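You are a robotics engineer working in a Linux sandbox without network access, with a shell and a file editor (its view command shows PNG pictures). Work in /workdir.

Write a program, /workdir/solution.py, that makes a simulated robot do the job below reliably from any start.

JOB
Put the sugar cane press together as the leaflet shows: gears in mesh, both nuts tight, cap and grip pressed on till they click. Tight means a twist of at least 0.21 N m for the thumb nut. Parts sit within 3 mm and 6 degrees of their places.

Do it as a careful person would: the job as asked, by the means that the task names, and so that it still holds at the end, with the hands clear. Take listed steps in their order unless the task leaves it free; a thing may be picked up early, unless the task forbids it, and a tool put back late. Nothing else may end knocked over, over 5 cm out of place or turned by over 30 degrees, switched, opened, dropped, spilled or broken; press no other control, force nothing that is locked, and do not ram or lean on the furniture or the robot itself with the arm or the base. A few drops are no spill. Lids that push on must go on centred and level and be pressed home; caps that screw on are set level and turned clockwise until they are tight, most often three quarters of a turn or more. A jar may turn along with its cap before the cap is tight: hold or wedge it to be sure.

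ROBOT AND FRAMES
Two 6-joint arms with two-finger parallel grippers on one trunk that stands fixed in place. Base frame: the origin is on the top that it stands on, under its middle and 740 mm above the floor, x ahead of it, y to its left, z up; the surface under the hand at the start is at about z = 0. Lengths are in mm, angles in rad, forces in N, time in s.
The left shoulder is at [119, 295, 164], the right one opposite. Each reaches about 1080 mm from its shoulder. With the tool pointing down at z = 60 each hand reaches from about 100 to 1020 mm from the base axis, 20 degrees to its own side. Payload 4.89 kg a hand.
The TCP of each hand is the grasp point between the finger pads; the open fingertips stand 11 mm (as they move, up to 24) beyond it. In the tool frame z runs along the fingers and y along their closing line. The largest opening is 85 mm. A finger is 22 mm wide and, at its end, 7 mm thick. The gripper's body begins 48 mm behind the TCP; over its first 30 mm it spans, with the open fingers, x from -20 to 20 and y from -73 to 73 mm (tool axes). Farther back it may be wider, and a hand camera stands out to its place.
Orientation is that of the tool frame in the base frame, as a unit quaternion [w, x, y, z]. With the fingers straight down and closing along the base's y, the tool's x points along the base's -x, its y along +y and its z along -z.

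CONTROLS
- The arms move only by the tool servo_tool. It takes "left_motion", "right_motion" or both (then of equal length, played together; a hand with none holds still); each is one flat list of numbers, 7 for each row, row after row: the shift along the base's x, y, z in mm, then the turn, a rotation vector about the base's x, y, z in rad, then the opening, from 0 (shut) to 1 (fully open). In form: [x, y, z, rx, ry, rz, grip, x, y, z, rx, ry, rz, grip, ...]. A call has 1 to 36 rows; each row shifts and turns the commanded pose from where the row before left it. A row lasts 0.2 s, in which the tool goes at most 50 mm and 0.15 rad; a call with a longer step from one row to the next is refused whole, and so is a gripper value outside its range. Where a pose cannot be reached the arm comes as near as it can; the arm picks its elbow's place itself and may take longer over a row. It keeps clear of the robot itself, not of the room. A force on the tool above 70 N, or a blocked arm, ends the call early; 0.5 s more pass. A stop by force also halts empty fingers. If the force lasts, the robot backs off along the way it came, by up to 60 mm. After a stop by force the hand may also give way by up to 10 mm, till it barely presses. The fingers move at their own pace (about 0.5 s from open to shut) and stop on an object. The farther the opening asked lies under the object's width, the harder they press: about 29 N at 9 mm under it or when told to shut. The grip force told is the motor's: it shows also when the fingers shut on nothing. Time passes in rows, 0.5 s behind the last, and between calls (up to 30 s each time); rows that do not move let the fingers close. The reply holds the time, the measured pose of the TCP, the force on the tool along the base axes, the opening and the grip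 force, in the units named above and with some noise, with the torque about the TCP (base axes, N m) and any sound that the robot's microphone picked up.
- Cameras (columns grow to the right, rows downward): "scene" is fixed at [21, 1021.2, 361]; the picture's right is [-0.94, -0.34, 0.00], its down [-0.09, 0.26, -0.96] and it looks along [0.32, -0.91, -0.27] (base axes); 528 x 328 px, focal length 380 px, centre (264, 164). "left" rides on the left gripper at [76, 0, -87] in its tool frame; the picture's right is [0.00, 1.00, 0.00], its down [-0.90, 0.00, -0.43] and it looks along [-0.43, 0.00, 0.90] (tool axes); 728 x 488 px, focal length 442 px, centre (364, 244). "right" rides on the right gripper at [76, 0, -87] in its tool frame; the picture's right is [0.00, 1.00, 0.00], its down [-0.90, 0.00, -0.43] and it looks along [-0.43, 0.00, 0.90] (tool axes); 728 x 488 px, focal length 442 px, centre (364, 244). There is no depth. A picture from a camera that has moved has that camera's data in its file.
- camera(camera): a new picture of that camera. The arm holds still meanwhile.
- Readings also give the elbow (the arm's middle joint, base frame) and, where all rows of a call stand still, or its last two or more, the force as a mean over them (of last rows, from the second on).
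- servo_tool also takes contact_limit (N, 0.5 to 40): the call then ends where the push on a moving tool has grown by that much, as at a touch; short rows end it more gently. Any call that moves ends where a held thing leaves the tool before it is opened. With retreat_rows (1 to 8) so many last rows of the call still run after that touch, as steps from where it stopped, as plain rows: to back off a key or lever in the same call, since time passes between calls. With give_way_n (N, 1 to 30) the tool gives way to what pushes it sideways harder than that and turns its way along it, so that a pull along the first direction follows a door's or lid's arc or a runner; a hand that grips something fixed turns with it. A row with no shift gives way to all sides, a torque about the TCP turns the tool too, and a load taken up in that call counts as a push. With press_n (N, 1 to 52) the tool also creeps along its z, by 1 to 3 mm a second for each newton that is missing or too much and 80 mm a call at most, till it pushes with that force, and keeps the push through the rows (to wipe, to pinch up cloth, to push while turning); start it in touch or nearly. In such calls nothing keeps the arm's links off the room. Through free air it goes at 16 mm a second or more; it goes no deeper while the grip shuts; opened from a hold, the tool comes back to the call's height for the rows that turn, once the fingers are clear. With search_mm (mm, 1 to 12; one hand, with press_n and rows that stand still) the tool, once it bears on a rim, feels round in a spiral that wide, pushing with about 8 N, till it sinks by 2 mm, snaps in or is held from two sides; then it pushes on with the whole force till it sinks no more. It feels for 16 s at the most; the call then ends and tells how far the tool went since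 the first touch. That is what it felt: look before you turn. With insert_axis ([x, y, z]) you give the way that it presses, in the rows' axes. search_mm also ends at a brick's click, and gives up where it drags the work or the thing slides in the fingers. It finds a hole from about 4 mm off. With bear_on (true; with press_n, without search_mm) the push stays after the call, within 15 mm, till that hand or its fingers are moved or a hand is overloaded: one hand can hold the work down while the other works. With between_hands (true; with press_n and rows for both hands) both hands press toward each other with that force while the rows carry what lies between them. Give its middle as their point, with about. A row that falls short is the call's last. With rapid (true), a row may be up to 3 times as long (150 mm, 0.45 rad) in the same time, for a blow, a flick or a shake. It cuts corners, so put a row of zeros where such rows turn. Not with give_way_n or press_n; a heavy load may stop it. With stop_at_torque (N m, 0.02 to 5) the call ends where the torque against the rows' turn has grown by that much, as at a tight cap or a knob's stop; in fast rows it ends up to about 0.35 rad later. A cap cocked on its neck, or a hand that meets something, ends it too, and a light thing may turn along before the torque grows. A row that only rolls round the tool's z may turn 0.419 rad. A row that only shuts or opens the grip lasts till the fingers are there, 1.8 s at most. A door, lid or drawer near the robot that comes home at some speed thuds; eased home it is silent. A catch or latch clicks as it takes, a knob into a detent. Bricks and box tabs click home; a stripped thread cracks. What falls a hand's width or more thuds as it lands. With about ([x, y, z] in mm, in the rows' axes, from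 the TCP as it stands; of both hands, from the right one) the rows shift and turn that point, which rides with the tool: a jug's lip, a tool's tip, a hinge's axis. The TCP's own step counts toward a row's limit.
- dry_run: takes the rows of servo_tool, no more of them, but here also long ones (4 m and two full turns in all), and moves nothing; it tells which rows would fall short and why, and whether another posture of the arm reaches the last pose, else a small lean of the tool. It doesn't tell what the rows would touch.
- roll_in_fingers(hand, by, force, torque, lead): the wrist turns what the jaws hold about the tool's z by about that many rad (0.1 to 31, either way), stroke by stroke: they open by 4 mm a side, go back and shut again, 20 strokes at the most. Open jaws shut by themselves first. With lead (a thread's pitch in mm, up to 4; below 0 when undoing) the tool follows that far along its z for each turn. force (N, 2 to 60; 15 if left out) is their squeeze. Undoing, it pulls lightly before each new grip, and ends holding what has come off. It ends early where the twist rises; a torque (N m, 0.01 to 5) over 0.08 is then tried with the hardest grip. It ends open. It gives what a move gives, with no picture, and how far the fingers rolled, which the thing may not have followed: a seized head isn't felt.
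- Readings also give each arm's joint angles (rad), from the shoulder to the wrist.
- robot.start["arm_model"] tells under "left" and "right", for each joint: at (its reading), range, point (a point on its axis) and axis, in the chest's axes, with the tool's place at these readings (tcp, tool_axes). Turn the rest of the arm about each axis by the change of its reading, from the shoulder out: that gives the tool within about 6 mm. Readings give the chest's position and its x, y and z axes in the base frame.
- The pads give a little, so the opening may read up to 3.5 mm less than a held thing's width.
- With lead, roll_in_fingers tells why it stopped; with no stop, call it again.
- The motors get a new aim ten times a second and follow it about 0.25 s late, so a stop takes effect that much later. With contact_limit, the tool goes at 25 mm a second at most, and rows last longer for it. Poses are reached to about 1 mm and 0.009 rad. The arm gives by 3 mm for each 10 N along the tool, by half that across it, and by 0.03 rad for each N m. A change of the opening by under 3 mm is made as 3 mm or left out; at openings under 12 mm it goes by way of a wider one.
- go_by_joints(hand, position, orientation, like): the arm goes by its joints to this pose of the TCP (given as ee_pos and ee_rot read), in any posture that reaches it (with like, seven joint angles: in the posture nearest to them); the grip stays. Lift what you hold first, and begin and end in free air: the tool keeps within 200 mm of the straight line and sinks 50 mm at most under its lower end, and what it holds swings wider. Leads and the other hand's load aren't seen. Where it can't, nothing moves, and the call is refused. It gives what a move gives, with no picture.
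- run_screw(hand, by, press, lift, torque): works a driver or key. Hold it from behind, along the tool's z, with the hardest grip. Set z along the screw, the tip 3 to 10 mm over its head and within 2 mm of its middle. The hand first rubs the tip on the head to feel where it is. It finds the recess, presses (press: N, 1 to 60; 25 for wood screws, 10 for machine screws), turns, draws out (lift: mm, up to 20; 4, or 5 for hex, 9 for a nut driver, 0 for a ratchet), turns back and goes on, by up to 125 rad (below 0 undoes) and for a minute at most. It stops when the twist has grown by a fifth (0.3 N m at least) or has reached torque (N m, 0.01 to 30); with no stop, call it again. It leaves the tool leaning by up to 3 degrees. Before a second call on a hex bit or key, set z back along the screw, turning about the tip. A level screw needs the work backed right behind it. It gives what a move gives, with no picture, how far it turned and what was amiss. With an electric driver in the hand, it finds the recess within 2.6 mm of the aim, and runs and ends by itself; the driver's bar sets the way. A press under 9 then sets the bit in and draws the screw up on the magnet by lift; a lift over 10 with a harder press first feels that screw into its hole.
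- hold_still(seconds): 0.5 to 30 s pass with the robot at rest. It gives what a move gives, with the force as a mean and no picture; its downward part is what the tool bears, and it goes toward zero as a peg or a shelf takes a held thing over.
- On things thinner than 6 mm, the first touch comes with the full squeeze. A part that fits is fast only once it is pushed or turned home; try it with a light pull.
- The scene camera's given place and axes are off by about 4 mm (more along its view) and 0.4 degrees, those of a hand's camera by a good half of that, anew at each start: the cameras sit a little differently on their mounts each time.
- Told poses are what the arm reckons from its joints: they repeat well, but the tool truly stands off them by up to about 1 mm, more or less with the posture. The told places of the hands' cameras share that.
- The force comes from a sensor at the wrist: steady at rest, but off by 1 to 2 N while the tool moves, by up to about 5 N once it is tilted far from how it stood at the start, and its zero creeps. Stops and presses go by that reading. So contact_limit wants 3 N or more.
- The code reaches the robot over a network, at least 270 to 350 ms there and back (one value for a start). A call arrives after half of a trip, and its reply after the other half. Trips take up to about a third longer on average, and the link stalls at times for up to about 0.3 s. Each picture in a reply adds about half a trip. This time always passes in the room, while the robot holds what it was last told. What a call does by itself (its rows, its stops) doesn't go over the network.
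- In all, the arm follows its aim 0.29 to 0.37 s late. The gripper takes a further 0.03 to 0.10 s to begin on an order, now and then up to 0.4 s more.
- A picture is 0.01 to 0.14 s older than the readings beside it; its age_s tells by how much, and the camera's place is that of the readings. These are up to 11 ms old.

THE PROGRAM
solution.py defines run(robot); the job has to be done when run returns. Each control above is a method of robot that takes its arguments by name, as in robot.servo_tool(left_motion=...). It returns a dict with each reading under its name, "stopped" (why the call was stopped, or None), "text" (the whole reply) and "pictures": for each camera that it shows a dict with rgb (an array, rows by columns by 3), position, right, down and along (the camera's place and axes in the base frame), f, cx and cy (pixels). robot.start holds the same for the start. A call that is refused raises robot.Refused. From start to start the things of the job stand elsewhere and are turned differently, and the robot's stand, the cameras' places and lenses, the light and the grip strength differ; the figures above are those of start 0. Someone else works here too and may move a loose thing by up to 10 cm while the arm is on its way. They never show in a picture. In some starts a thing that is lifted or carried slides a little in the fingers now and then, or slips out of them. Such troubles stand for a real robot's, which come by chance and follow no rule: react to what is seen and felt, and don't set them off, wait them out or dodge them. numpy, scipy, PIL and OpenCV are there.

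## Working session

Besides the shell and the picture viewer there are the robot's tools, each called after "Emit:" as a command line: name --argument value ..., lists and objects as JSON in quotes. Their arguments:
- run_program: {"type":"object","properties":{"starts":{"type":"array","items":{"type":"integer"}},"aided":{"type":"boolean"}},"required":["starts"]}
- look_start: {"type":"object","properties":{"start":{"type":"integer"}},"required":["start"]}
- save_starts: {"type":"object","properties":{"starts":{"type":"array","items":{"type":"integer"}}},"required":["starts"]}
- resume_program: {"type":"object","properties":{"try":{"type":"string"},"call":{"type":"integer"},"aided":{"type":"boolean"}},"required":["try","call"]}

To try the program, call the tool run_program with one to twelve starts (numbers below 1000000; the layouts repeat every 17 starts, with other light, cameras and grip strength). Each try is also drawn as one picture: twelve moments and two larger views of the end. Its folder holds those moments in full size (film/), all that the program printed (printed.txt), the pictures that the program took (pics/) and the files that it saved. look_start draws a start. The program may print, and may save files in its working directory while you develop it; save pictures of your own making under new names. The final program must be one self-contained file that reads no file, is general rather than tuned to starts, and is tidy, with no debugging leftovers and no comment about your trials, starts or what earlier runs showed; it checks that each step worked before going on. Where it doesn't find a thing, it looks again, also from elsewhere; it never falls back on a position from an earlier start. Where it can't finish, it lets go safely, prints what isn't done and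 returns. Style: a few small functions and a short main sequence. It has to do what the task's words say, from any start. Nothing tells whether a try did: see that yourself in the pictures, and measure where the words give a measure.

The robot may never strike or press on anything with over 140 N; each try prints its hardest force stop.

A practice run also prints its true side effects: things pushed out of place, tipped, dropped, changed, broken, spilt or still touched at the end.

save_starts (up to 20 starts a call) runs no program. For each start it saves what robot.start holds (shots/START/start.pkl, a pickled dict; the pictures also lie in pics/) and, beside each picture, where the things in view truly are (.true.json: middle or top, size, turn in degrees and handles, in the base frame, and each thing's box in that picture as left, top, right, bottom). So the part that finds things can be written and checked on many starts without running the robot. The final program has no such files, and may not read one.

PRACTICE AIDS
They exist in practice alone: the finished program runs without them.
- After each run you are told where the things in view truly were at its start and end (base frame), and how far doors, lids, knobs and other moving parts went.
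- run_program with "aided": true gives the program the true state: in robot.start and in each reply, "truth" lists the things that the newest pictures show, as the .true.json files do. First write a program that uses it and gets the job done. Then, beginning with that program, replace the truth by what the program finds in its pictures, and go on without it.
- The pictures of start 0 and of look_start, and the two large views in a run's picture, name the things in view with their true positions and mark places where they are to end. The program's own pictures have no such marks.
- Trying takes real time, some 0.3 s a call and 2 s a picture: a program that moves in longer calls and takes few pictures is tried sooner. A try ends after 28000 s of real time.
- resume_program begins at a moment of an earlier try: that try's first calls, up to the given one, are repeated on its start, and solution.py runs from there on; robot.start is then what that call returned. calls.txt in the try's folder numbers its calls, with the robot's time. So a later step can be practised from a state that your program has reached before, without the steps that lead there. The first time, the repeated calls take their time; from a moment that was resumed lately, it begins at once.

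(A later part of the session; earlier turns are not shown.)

```bash
cd /workdir; cat dev/main3.py | head -70; for r in 020_start10 021_start10 022_start10; do echo "#### $r"; ls runs/$r | head -20; grep -v dry_run runs/$r/log.txt | grep -i -A16 "washer" | cut -c1-170 | tail -60; done
```

```text
"""dev only: pinch a washer from the bare table"""
TESTS=[(23.6,0,0),(23.2,0,0),(22.6,0,0),(23.2,2,0),(22.6,2,0),(22,4,0),(23.2,0,.5),(22.6,1,.5),(20,1,.5),(23.2,0,.25),(22.6,1,.8),(23.6,1,0),(23.2,1,0)]
def run(robot):
    global ROBOT, VERBOSE
    start_log(); ROBOT=robot=Spy(robot); robot.keep=True
    robot.start.setdefault('arm_model',ARM_MODEL)
    bench=Bench(robot); load_state(bench,pickle.loads(base64.b64decode(STATE))); hand=bench.hands[0]
    def st(): return f"z{hand.tool[2,3]:.1f} F{hand.read('ft_force')[2]:.1f} o{hand.opening} g{hand.read('grip_force')} {'LEFT' if 'left the tool' in hand.reading['text'] else ''}|"
    try:
        part=min((t for t in bench.loose if t.kind=='washer'),key=lambda t:-t.middle[1]); part.pose=at(375.3,508.7,0)
        for k,(to,deeper,lean) in enumerate(TESTS):
            wide=31; out=[]
            hand.open_to(wide)
            tool=hand.tool_at((*hand.posture(pose(part.middle)@DOWN)[:2],24,0,0,.1*k-.6))
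            views=bench.inspect(hand,clear_of(part,tool,wide))
            seen,clear=locate(part,views,[t for t in bench.things if t is not part],shift=15); part.pose=seen.pose
            tool[:2,3]=seen.middle[:2]
            if lean:
                tool=tool@at(z=24)@pose(turn=lean*Y)@at(z=-24)
                tip=min(apply(tool,[(x,0,24) for x in(-8,8)]),key=lambda p:p[2]); tool[:3,3]+=seen.middle-tip
            hand.move(at(z=8)@tool,contact_limit=8); hand.settle(at(z=8)@tool)
            hand.rise(-14,pace=.8,contact_limit=3); out.append(st())
            hand.open_to(to+3.6); out.append(st())
            if deeper: hand.rise(-deeper); out.append(st())
            hand.open_to(to); out.append('shut '+st())
            hand.rise(deeper+3,pace=1); out.append('up '+st())
            hand.rise(22,pace=5); out.append(st()); v=hand.look(); shot([v],[Thing('washer',at(z=25)@part.pose)],[],f'{to} {deeper} {lean}')
            print('TRY',to,deeper,lean,f'{clear:.2f}',*out,true_of(part))
            hand.rise(-24,pace=3,contact_limit=4)
            hand.open_to(38); hand.rise(20)
    except Exception: traceback.print_exc(file=sys.stdout)
    flush_shots()
#### 020_start10
calls.txt
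film
film.png
log.txt
pics
pics.pkl
printed.txt
shots0.png
solution.py
state0.pkl
state1.pkl
stock167.pkl
stock247.pkl
stock327.pkl
stock406.pkl
stock486.pkl
stock581.pkl
stock88.pkl
   #410 t=760.8 servo_tool left {} pos=[499.8, 429.9, 409.2] F=[0.3, -1.1, 0.2] M=[0.18, 0.04, 0.02] open=38.3 |  | ['left_mean force=[0.34, -1.05, -0.03]', 'right_mean f
   #413 t=766.2 servo_tool left {} pos=[379.7, 483.9, 55.6] F=[-0.6, -0.7, 0.4] M=[0.09, -0.09, 0.01] open=38.3 |  | ["left joints allow a turn about the tool's z of=[3.4
   #416 t=771.5 servo_tool left {} pos=[379.5, 483.9, 56.5] F=[-0.1, -0.9, 0.5] M=[0.1, -0.03, 0.01] open=38.3 |  | ["left joints allow a turn about the tool's z of=[2.44
  #417 examine washer mid [378.11 485.87   2.03] yaw -0.3 tilt 8.1 moved [ 0.52  0.09 -2.88] 0deg clear 0.56 true [379.0, 486.0, 1.0] yaw 81.0 tilt 180
   #418 t=773.7 servo_tool left {} pos=[380.4, 483.5, 53.1] F=[-0.5, -0.8, 0.6] M=[0.09, -0.08, 0.0] open=38.3 |  | ["left joints allow a turn about the tool's z of=[2.44
   #419 t=775.9 servo_tool left {'contact_limit': 8} pos=[380.3, 483.4, 30.1] F=[-0.4, -0.8, 0.7] M=[0.09, -0.08, 0.01] open=38.3 |  | ["left joints allow a turn about th
   #420 t=778.5 servo_tool left {'contact_limit': 4} pos=[380.6, 483.8, 25.3] F=[-0.2, -0.9, 0.7] M=[0.1, -0.06, 0.01] open=38.3 | touch | ["left joints allow a turn abou
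   #421 t=780.4 servo_tool left {} pos=[380.7, 483.8, 25.8] F=[0.2, -0.8, 1.7] M=[0.1, -0.05, 0.01] open=0.0 |  | ['left_mean force=[-0.07, -1.25, 1.86]', 'right_mean for
   #422 t=782.0 servo_tool left {} pos=[380.6, 483.6, 25.4] F=[-1.0, -0.9, 2.4] M=[0.07, -0.02, -0.03] open=38.0 |  | ['left_mean force=[-0.52, -0.85, 2.18]', 'right_mean
Trying again: the fingers missed the washer
   #424 t=788.9 servo_tool left {} pos=[378.1, 486.0, 235.2] F=[-0.3, -0.7, -0.5] M=[0.1, -0.05, 0.0] open=38.0 |  | ['left_mean force=[-0.27, -0.94, -0.49]', 'right_mean
   #427 t=793.9 servo_tool left {} pos=[378.2, 485.9, 235.0] F=[-0.2, -0.9, -0.2] M=[0.12, -0.04, 0.02] open=38.0 |  | ['left_mean force=[-0.12, -0.96, -0.31]', 'right_me
   #430 t=799.0 servo_tool left {} pos=[378.4, 485.9, 234.8] F=[-0.2, -0.7, 0.0] M=[0.08, -0.03, 0.0] open=38.0 |  | ['left_mean force=[-0.14, -0.64, -0.27]', 'right_mean
   #433 t=804.0 servo_tool left {} pos=[378.4, 485.8, 234.7] F=[-0.2, -1.3, -0.1] M=[0.19, -0.04, 0.02] open=38.0 |  | ['left_mean force=[-0.24, -1.02, -0.15]', 'right_me
   #435 t=806.4 servo_tool left {} pos=[378.5, 485.8, 234.7] F=[-0.2, -1.2, -0.1] M=[0.17, -0.03, 0.02] open=84.7 |  | ['left_mean force=[-0.28, -1.17, -0.12]', 'right_me
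   #437 t=811.2 servo_tool left {} pos=[449.6, 310.6, 395.0] F=[-0.7, -0.8, -0.7] M=[0.11, -0.07, -0.01] open=84.7 |  | ['left_mean force=[-0.92, -1.18, -0.53]', 'right_m
   #440 t=814.6 servo_tool left {} pos=[300.1, 269.7, 395.2] F=[-0.3, -1.1, -0.9] M=[0.15, -0.02, -0.03] open=84.7 |  | ['left_mean force=[-1.13, -1.16, -0.82]', 'right_m
   #443 t=818.4 servo_tool left {} pos=[290.2, 280.1, 229.9] F=[-2.2, -1.6, -0.4] M=[0.12, -0.16, -0.13] open=84.7 |  | ['left_mean force=[-1.8, -1.76, -1.19]', 'right_me
   #446 t=822.2 servo_tool left {} pos=[259.6, 49.9, 230.2] F=[-1.3, -1.5, -1.2] M=[0.13, 0.02, -0.13] open=84.7 |  | ['left_mean force=[-1.94, -2.48, -1.0]', 'right_mean
   #449 t=825.9 servo_tool left {} pos=[300.2, 39.6, 394.9] F=[-0.8, -1.2, -1.0] M=[0.15, -0.07, -0.03] open=84.7 |  | ['left_mean force=[-0.82, -1.02, -0.31]', 'right_me
   #452 t=829.3 servo_tool left {} pos=[450.2, 40.2, 395.2] F=[-1.1, -0.9, -0.4] M=[0.11, -0.15, -0.02] open=84.7 |  | ['left_mean force=[-0.63, -1.35, -0.31]', 'right_me
   #455 t=832.7 servo_tool left {} pos=[604.5, 80.6, 394.6] F=[-1.2, -1.6, 0.2] M=[0.21, -0.19, -0.04] open=84.7 |  | ['left_mean force=[-0.91, -1.18, 0.22]', 'right_mean
   #458 t=836.7 servo_tool left {} pos=[603.5, 359.8, 396.1] F=[-0.3, -1.9, -0.4] M=[0.26, -0.05, -0.06] open=84.7 |  | ['left_mean force=[-0.66, -1.11, -0.64]', 'right_m
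   #461 t=839.8 servo_tool left {} pos=[500.1, 429.3, 409.5] F=[-0.2, -1.0, -0.3] M=[0.15, -0.03, 0.02] open=84.7 |  | ['left_mean force=[-0.26, -0.24, -0.72]', 'right_me
   #462 t=841.2 servo_tool right {} pos=[500.0, -430.0, 408.6] F=[0.1, 1.1, -0.3] M=[-0.17, 0.01, 0.0] open=85.3 |  | ['left_mean force=[-0.17, -0.92, -0.2]', 'right_mean
   #464 t=843.9 servo_tool right {} pos=[450.0, -309.8, 395.2] F=[0.0, 0.6, 0.3] M=[-0.11, -0.04, 0.04] open=85.3 |  | ['left_mean force=[-0.18, -1.03, -0.12]', 'right_me
--
  #486 take_stock washer 20 views 110s
   new washer mid [378.08 496.74   4.93] yaw 0.4 tilt 8.5 true [379.0, 497.0, 1.0] yaw 74.0 tilt 180
   gone washer mid [378.11 485.87   2.03] yaw -0.3 tilt 8.1
   truth {('washer', (316.0, 529.0, 18.0), -83.0, 0), ('washer', (379.0, 497.0, 1.0), 74.0, 180)}
   #488 t=902.9 servo_tool right {} pos=[499.8, -430.2, 409.7] F=[0.1, 0.9, 0.0] M=[-0.14, 0.02, -0.01] open=85.3 |  | ['left_mean force=[-0.4, -0.84, -0.49]', 'right_mea
  #489 plan left washer mid [378.08 496.74   4.93] yaw 0.4 tilt 8.5 from [358.81   0.3   27.7   -0.12  -0.08  -0.63] room [ 2.04 17.13 55.57] to [379.98 268.19 153.  ] [ 
   #490 t=905.0 servo_tool left {} pos=[500.0, 429.2, 409.2] F=[-0.3, -1.2, -0.3] M=[0.17, -0.08, 0.01] open=38.0 |  | ['left_mean force=[-0.41, -0.98, -0.4]', 'right_mea
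   #493 t=910.1 servo_tool left {} pos=[380.1, 499.6, 55.3] F=[-0.8, -0.9, -0.2] M=[0.13, -0.12, 0.03] open=38.0 |  | ["left joints allow a turn about the tool's z of=[2.
   #496 t=916.2 servo_tool left {} pos=[380.0, 499.9, 55.1] F=[-0.6, -1.1, -0.1] M=[0.17, -0.1, 0.03] open=38.0 |  | ["left joints allow a turn about the tool's z of=[3.6
  #497 examine washer mid [378.69 497.25   2.81] yaw 0.4 tilt 8.5 moved [ 0.61  0.51 -2.12] 0deg clear 0.60 true [379.0, 497.0, 1.0] yaw 74.0 tilt 180
   #498 t=918.6 servo_tool left {} pos=[380.9, 499.4, 53.2] F=[-0.1, -0.8, -0.3] M=[0.11, -0.02, 0.03] open=38.0 |  | ["left joints allow a turn about the tool's z of=[3.
   #499 t=920.7 servo_tool left {'contact_limit': 8} pos=[380.5, 499.5, 30.8] F=[-0.7, -0.7, -0.2] M=[0.1, -0.1, 0.02] open=38.0 |  | ["left joints allow a turn about the
   #500 t=923.4 servo_tool left {'contact_limit': 4} pos=[380.6, 500.1, 25.1] F=[-0.4, -0.8, 0.4] M=[0.12, -0.07, 0.02] open=38.0 | touch | ["left joints allow a turn abo
   #501 t=925.1 servo_tool left {} pos=[380.6, 500.6, 26.4] F=[-0.3, -1.3, 3.3] M=[0.12, -0.11, 0.04] open=0.0 |  | ['left_mean force=[-0.11, -1.14, 2.9]', 'right_mean fo
   #502 t=926.8 servo_tool left {} pos=[380.8, 500.2, 25.7] F=[-0.4, -0.6, -0.2] M=[0.08, -0.05, 0.02] open=38.0 |  | ['left_mean force=[-0.45, -0.66, 0.73]', 'right_mean
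Trying again: the fingers missed the washer
  RESULT FAILED washer
== state 1 at call 502 t=926.8
STEP 1 nut
  #503 plan left nut mid [484.67 237.35   7.  ] yaw 0.0 tilt 0.0 from [462.19  -0.41  26.87   0.     0.    -1.16] room [ 4.61 18.92 46.05] to [380.1  268.14 157.87] [ 0. 
   #504 t=929.2 servo_tool left {} pos=[380.8, 500.2, 25.7] F=[-0.5, -0.7, -0.1] M=[0.09, -0.1, 0.01] open=42.0 |  | ['left_mean force=[-0.44, -0.65, -0.16]', 'right_mean
   #507 t=935.5 servo_tool left {} pos=[484.4, 237.5, 57.7] F=[-0.4, -1.0, 0.1] M=[0.14, -0.07, 0.03] open=42.0 |  | ["left joints allow a turn about the tool's z of=[3.1
   #510 t=939.9 servo_tool left {} pos=[484.3, 237.3, 58.9] F=[-0.3, -1.0, -0.3] M=[0.14, -0.06, 0.04] open=42.0 |  | ["left joints allow a turn about the tool's z of=[4.
  #511 examine nut mid [484.48 237.46   8.28] yaw 0.0 tilt 0.0 moved [-0.19  0.11  1.28] 0deg clear 0.67 true [485.0, 237.0, 7.0] yaw -145.0 tilt 0
   #512 t=942.4 servo_tool left {} pos=[484.3, 237.3, 58.9] F=[-0.3, -0.7, 0.0] M=[0.09, -0.05, 0.03] open=42.0 |  | ["left joints allow a turn about the tool's z of=[4.1
   #513 t=944.9 servo_tool left {'contact_limit': 8} pos=[484.3, 237.5, 27.7] F=[-0.3, -0.9, -0.2] M=[0.13, -0.05, 0.03] open=42.0 |  | ["left joints allow a turn about t
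   #514 t=946.5 servo_tool left {} pos=[484.2, 237.5, 27.6] F=[-0.4, -0.8, -0.2] M=[0.12, -0.05, 0.02] open=28.1 |  | ['left_mean force=[-0.23, -0.81, -0.17]', 'right_mea
   #516 t=949.4 servo_tool left {} pos=[484.9, 237.7, 196.5] F=[-0.8, -0.7, -0.5] M=[0.09, -0.13, 0.02] open=28.1 |  | ["left joints allow a turn about the tool's z of=[4
  FALL nut mid [484.94 237.8  176.54] yaw -0.0 tilt 0.0
   #517 t=951.0 servo_tool left {} pos=[458.4, 245.2, 196.2] F=[-0.3, -1.0, -0.3] M=[0.14, -0.05, 0.03] open=57.7 |  | ["left joints allow a turn about the tool's z of=[3
Trying again: let fall
   #519 t=955.5 servo_tool left {} pos=[458.6, 245.0, 234.7] F=[-0.7, -0.5, -0.5] M=[0.07, -0.1, 0.02] open=58.0 |  | ['left_mean force=[-0.66, -0.64, -0.49]', 'right_mea
   #522 t=960.6 servo_tool left {} pos=[458.6, 244.8, 234.4] F=[-0.9, -0.6, -0.8] M=[0.09, -0.13, 0.0] open=58.0 |  | ['left_mean force=[-0.55, -0.66, -0.7]', 'right_mean
#### 021_start10
calls.txt
film
film.png
log.txt
pics
printed.txt
shots0.png
solution.py
   #140 t=428.2 servo_tool left {} pos=[371.4, 509.2, 24.4] F=[-0.6, -0.1, -0.3] M=[0.04, -0.09, 0.01] open=30.7 |  | ["left joints allow a turn about the tool's z of=[3.
   #141 t=430.6 servo_tool left {} pos=[371.9, 509.1, 25.6] F=[-0.5, -1.1, 4.1] M=[0.05, 0.02, 0.02] open=20.3 |  | ['left_mean force=[-0.67, -0.95, 3.75]', 'right_mean f
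   #142 t=432.0 servo_tool left {} pos=[371.9, 509.2, 25.6] F=[-0.8, -0.8, 4.2] M=[0.03, -0.02, 0.02] open=20.3 |  | ['left_mean force=[-0.63, -0.97, 4.21]', 'right_mean 
   #143 t=434.5 servo_tool left {} pos=[371.6, 509.1, 49.6] F=[-0.6, -0.1, -0.9] M=[0.02, -0.08, 0.01] open=20.3 |  | ["left joints allow a turn about the tool's z of=[3.
true [371.0, 509.0, 1.0] yaw 74.0 tilt 180
   #145 t=436.8 servo_tool left {} pos=[371.7, 509.1, 49.5] F=[-0.7, -0.4, -0.8] M=[0.05, -0.1, 0.0] open=38.3 |  | ['left_mean force=[-0.61, -0.01, -0.89]', 'right_mean 
   #146 t=438.2 servo_tool left {} pos=[371.4, 509.1, 69.8] F=[-0.3, 0.0, -0.7] M=[0.01, -0.05, 0.01] open=38.3 |  | ["left joints allow a turn about the tool's z of=[3.1
TRY 31 0 20
   #147 t=439.8 servo_tool left {} pos=[371.5, 509.2, 69.8] F=[-0.4, -0.1, -1.0] M=[0.02, -0.06, 0.01] open=31.6 |  | ['left_mean force=[-0.33, -0.03, -1.02]', 'right_mea
   #150 t=444.4 servo_tool left {} pos=[371.8, 509.5, 47.1] F=[-0.2, -0.5, -0.2] M=[0.06, -0.05, 0.02] open=31.3 |  | ["left joints allow a turn about the tool's z of=[3.
   #153 t=449.7 servo_tool left {} pos=[371.2, 507.9, 48.0] F=[-0.2, -0.3, -0.1] M=[0.04, -0.03, 0.02] open=31.3 |  | ["left joints allow a turn about the tool's z of=[2.
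washer mid [371.05 510.03   1.  ] yaw 0.0 tilt 0.0 0.6597607596497719 true [371.0, 509.0, 1.0] yaw 74.0 tilt 180
   #155 t=452.7 servo_tool left {'contact_limit': 8} pos=[370.4, 510.3, 28.8] F=[-0.2, -0.6, 0.1] M=[0.09, -0.05, 0.03] open=31.3 |  | ["left joints allow a turn about th
   #156 t=454.1 servo_tool left {'contact_limit': 8} pos=[371.6, 510.6, 28.6] F=[-0.5, -0.6, -0.2] M=[0.09, -0.08, 0.02] open=31.3 |  | ["left joints allow a turn about t
   #157 t=455.6 servo_tool left {'contact_limit': 8} pos=[370.7, 509.5, 29.6] F=[-0.6, -0.3, -0.6] M=[0.05, -0.08, 0.03] open=31.6 |  | ["left joints allow a turn about t
   #158 t=457.1 servo_tool left {'contact_limit': 8} pos=[370.9, 510.2, 28.9] F=[-0.3, 0.0, -0.4] M=[0.0, -0.07, 0.02] open=31.3 |  | ["left joints allow a turn about the
   #159 t=459.9 servo_tool left {'contact_limit': 3} pos=[370.6, 510.0, 23.3] F=[0.0, -0.2, -0.1] M=[0.04, -0.03, 0.01] open=31.6 | touch | ["left joints allow a turn abo
tilt [-0.36  0.03  0.12]
   #160 t=461.8 servo_tool left {} pos=[370.8, 510.2, 25.5] F=[0.0, -0.4, 0.6] M=[0.08, -0.03, 0.01] open=20.3 | stopped in row 2 (left hand): the held thing left the too
   #161 t=463.3 servo_tool left {} pos=[370.7, 510.2, 25.5] F=[-0.4, -0.6, 0.5] M=[0.09, -0.05, 0.02] open=20.3 |  | ['left_mean force=[-0.29, -0.5, 0.35]', 'right_mean f
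   #162 t=465.9 servo_tool left {} pos=[370.8, 510.5, 50.7] F=[-0.2, -0.5, -0.6] M=[0.08, -0.04, 0.01] open=20.3 |  | ["left joints allow a turn about the tool's z of=[2.
true [371.0, 510.0, 1.0] yaw 70.0 tilt 180
   #164 t=468.1 servo_tool left {} pos=[370.8, 510.4, 50.6] F=[-0.2, -0.4, -1.0] M=[0.08, -0.04, 0.02] open=38.3 |  | ['left_mean force=[-0.24, -0.34, -0.74]', 'right_mea
   #165 t=469.6 servo_tool left {} pos=[370.6, 509.9, 70.3] F=[0.0, -0.1, -0.5] M=[0.03, 0.0, 0.01] open=38.3 |  | ["left joints allow a turn about the tool's z of=[2.793
TRY 31 0 0
   #166 t=471.2 servo_tool left {} pos=[370.6, 509.9, 70.2] F=[-0.1, 0.2, -0.7] M=[-0.03, -0.01, 0.01] open=31.6 |  | ['left_mean force=[-0.1, 0.0, -0.65]', 'right_mean f
   #169 t=474.9 servo_tool left {} pos=[371.2, 510.2, 47.9] F=[-0.3, 0.0, 0.2] M=[0.0, -0.04, 0.03] open=31.6 |  | ["left joints allow a turn about the tool's z of=[3.316
   #172 t=479.4 servo_tool left {} pos=[371.4, 510.3, 47.7] F=[-0.3, -0.1, 0.0] M=[0.0, -0.05, 0.02] open=31.6 |  | ["left joints allow a turn about the tool's z of=[2.44
washer mid [370.49 510.49   1.  ] yaw 0.0 tilt 0.0 0.6008113590263692 true [371.0, 510.0, 1.0] yaw 70.0 tilt 180
   #174 t=482.5 servo_tool left {'contact_limit': 8} pos=[371.0, 510.1, 28.8] F=[-0.2, -0.3, -0.3] M=[0.05, -0.03, 0.02] open=31.6 |  | ["left joints allow a turn about t
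   #175 t=483.9 servo_tool left {'contact_limit': 8} pos=[370.5, 511.0, 28.7] F=[-0.5, -0.2, -0.3] M=[0.03, -0.07, 0.02] open=31.6 |  | ["left joints allow a turn about t
   #176 t=485.4 servo_tool left {'contact_limit': 8} pos=[369.4, 510.8, 29.6] F=[-0.4, -0.4, -0.4] M=[0.07, -0.05, 0.02] open=31.6 |  | ["left joints allow a turn about t
   #177 t=486.8 servo_tool left {'contact_limit': 8} pos=[370.7, 510.1, 28.5] F=[0.1, 0.0, -1.0] M=[0.01, 0.01, 0.02] open=31.6 |  | ["left joints allow a turn about the 
   #178 t=489.6 servo_tool left {'contact_limit': 3} pos=[370.9, 510.4, 23.3] F=[0.3, -0.2, 0.6] M=[0.02, 0.01, 0.02] open=31.6 | touch | ["left joints allow a turn about
tilt [-0.23 -0.01  0.2 ]
   #179 t=490.9 servo_tool left {} pos=[371.0, 510.2, 25.1] F=[-1.1, -0.9, 5.7] M=[0.01, -0.03, 0.01] open=0.0 | stopped in row 1 (left hand): the force on the tool passe
   #180 t=492.3 servo_tool left {} pos=[371.0, 510.2, 25.1] F=[-0.7, -0.6, 5.8] M=[-0.02, 0.0, 0.02] open=0.0 |  | ['left_mean force=[-0.93, -0.83, 5.65]', 'right_mean fo
   #181 t=494.8 servo_tool left {} pos=[371.2, 510.2, 49.4] F=[-0.1, 0.0, -1.1] M=[0.0, -0.04, 0.01] open=0.0 |  | ["left joints allow a turn about the tool's z of=[2.443

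   #183 t=497.0 servo_tool left {} pos=[371.2, 510.2, 49.3] F=[-0.2, 0.1, -1.1] M=[0.0, -0.03, 0.01] open=38.0 |  | ['left_mean force=[-0.03, -0.06, -0.99]', 'right_mean 
   #184 t=498.5 servo_tool left {} pos=[371.2, 510.2, 69.5] F=[-0.4, -0.4, -0.9] M=[0.06, -0.06, 0.01] open=38.0 |  | ["left joints allow a turn about the tool's z of=[2.
TRY 31 1 0
   #185 t=500.1 servo_tool left {} pos=[371.3, 510.2, 69.5] F=[-0.4, -0.6, -0.8] M=[0.08, -0.06, 0.0] open=30.7 |  | ['left_mean force=[-0.31, -0.41, -0.98]', 'right_mean
   #188 t=504.6 servo_tool left {} pos=[369.9, 510.3, 47.3] F=[0.0, -0.2, 0.2] M=[0.03, 0.0, 0.03] open=30.7 |  | ["left joints allow a turn about the tool's z of=[3.491,
   #191 t=510.7 servo_tool left {} pos=[369.7, 510.2, 47.7] F=[-0.2, -0.4, 0.0] M=[0.06, -0.04, 0.03] open=30.7 |  | ["left joints allow a turn about the tool's z of=[1.9
washer mid [369.98 495.99   1.  ] yaw 0.0 tilt 0.0 0.5220846233230133 
   #193 t=514.0 servo_tool left {'contact_limit': 8} pos=[370.3, 496.0, 29.1] F=[-0.4, 0.4, 0.2] M=[-0.04, -0.06, 0.03] open=30.7 |  | ["left joints allow a turn about th
   #194 t=515.4 servo_tool left {'contact_limit': 8} pos=[370.4, 496.1, 29.3] F=[-0.5, 0.4, 0.0] M=[-0.06, -0.07, 0.03] open=30.7 |  | ["left joints allow a turn about th
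   #195 t=516.9 servo_tool left {'contact_limit': 8} pos=[369.7, 495.6, 28.3] F=[-0.1, 0.3, -0.1] M=[-0.04, -0.03, 0.01] open=30.7 |  | ["left joints allow a turn about t
   #196 t=518.3 servo_tool left {'contact_limit': 8} pos=[369.5, 496.5, 29.5] F=[-0.5, 0.0, -0.3] M=[-0.01, -0.08, 0.02] open=30.7 |  | ["left joints allow a turn about t
   #197 t=519.8 servo_tool left {'contact_limit': 8} pos=[370.4, 496.1, 28.6] F=[-0.6, -0.1, 0.2] M=[0.01, -0.1, 0.02] open=30.7 |  | ["left joints allow a turn about the
   #198 t=522.8 servo_tool left {'contact_limit': 3} pos=[370.8, 496.2, 23.3] F=[0.0, -0.3, 0.1] M=[0.02, 0.0, 0.04] open=30.7 | touch | ["left joints allow a turn about 
tilt [ 0.02  0.11 -0.13]
   #199 t=524.2 servo_tool left {} pos=[370.5, 496.3, 24.1] F=[0.1, -0.1, -0.7] M=[0.02, 0.0, 0.02] open=30.7 |  | ["left joints allow a turn about the tool's z of=[2.094
   #200 t=525.3 servo_tool left {} pos=[370.6, 496.3, 25.6] F=[-1.1, -0.7, 4.0] M=[0.01, -0.02, 0.02] open=0.0 | stopped in row 1 (left hand): the force on the tool passe
   #201 t=526.8 servo_tool left {} pos=[370.6, 496.3, 25.6] F=[-1.3, -0.8, 4.0] M=[0.01, -0.04, 0.02] open=0.0 |  | ['left_mean force=[-1.31, -0.73, 3.94]', 'right_mean f
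   #202 t=528.1 servo_tool left {} pos=[370.8, 496.2, 36.8] F=[-0.7, -0.2, -0.2] M=[0.03, -0.11, 0.02] open=0.0 | stopped in row 4 (left hand): the held thing left the to
true [370.0, 496.0, 1.0] yaw 74.0 tilt 180
   #204 t=530.5 servo_tool left {} pos=[370.7, 496.2, 37.0] F=[-0.5, -0.1, -0.2] M=[0.02, -0.09, 0.0] open=38.0 |  | ['left_mean force=[-0.55, -0.24, -0.38]', 'right_mean
   #205 t=531.9 servo_tool left {} pos=[370.3, 495.9, 57.1] F=[0.0, -0.2, -0.8] M=[0.03, -0.01, 0.0] open=38.0 |  | ["left joints allow a turn about the tool's z of=[2.09
#### 022_start10
calls.txt
film
film.png
log.txt
pics
printed.txt
shots0.png
solution.py
```

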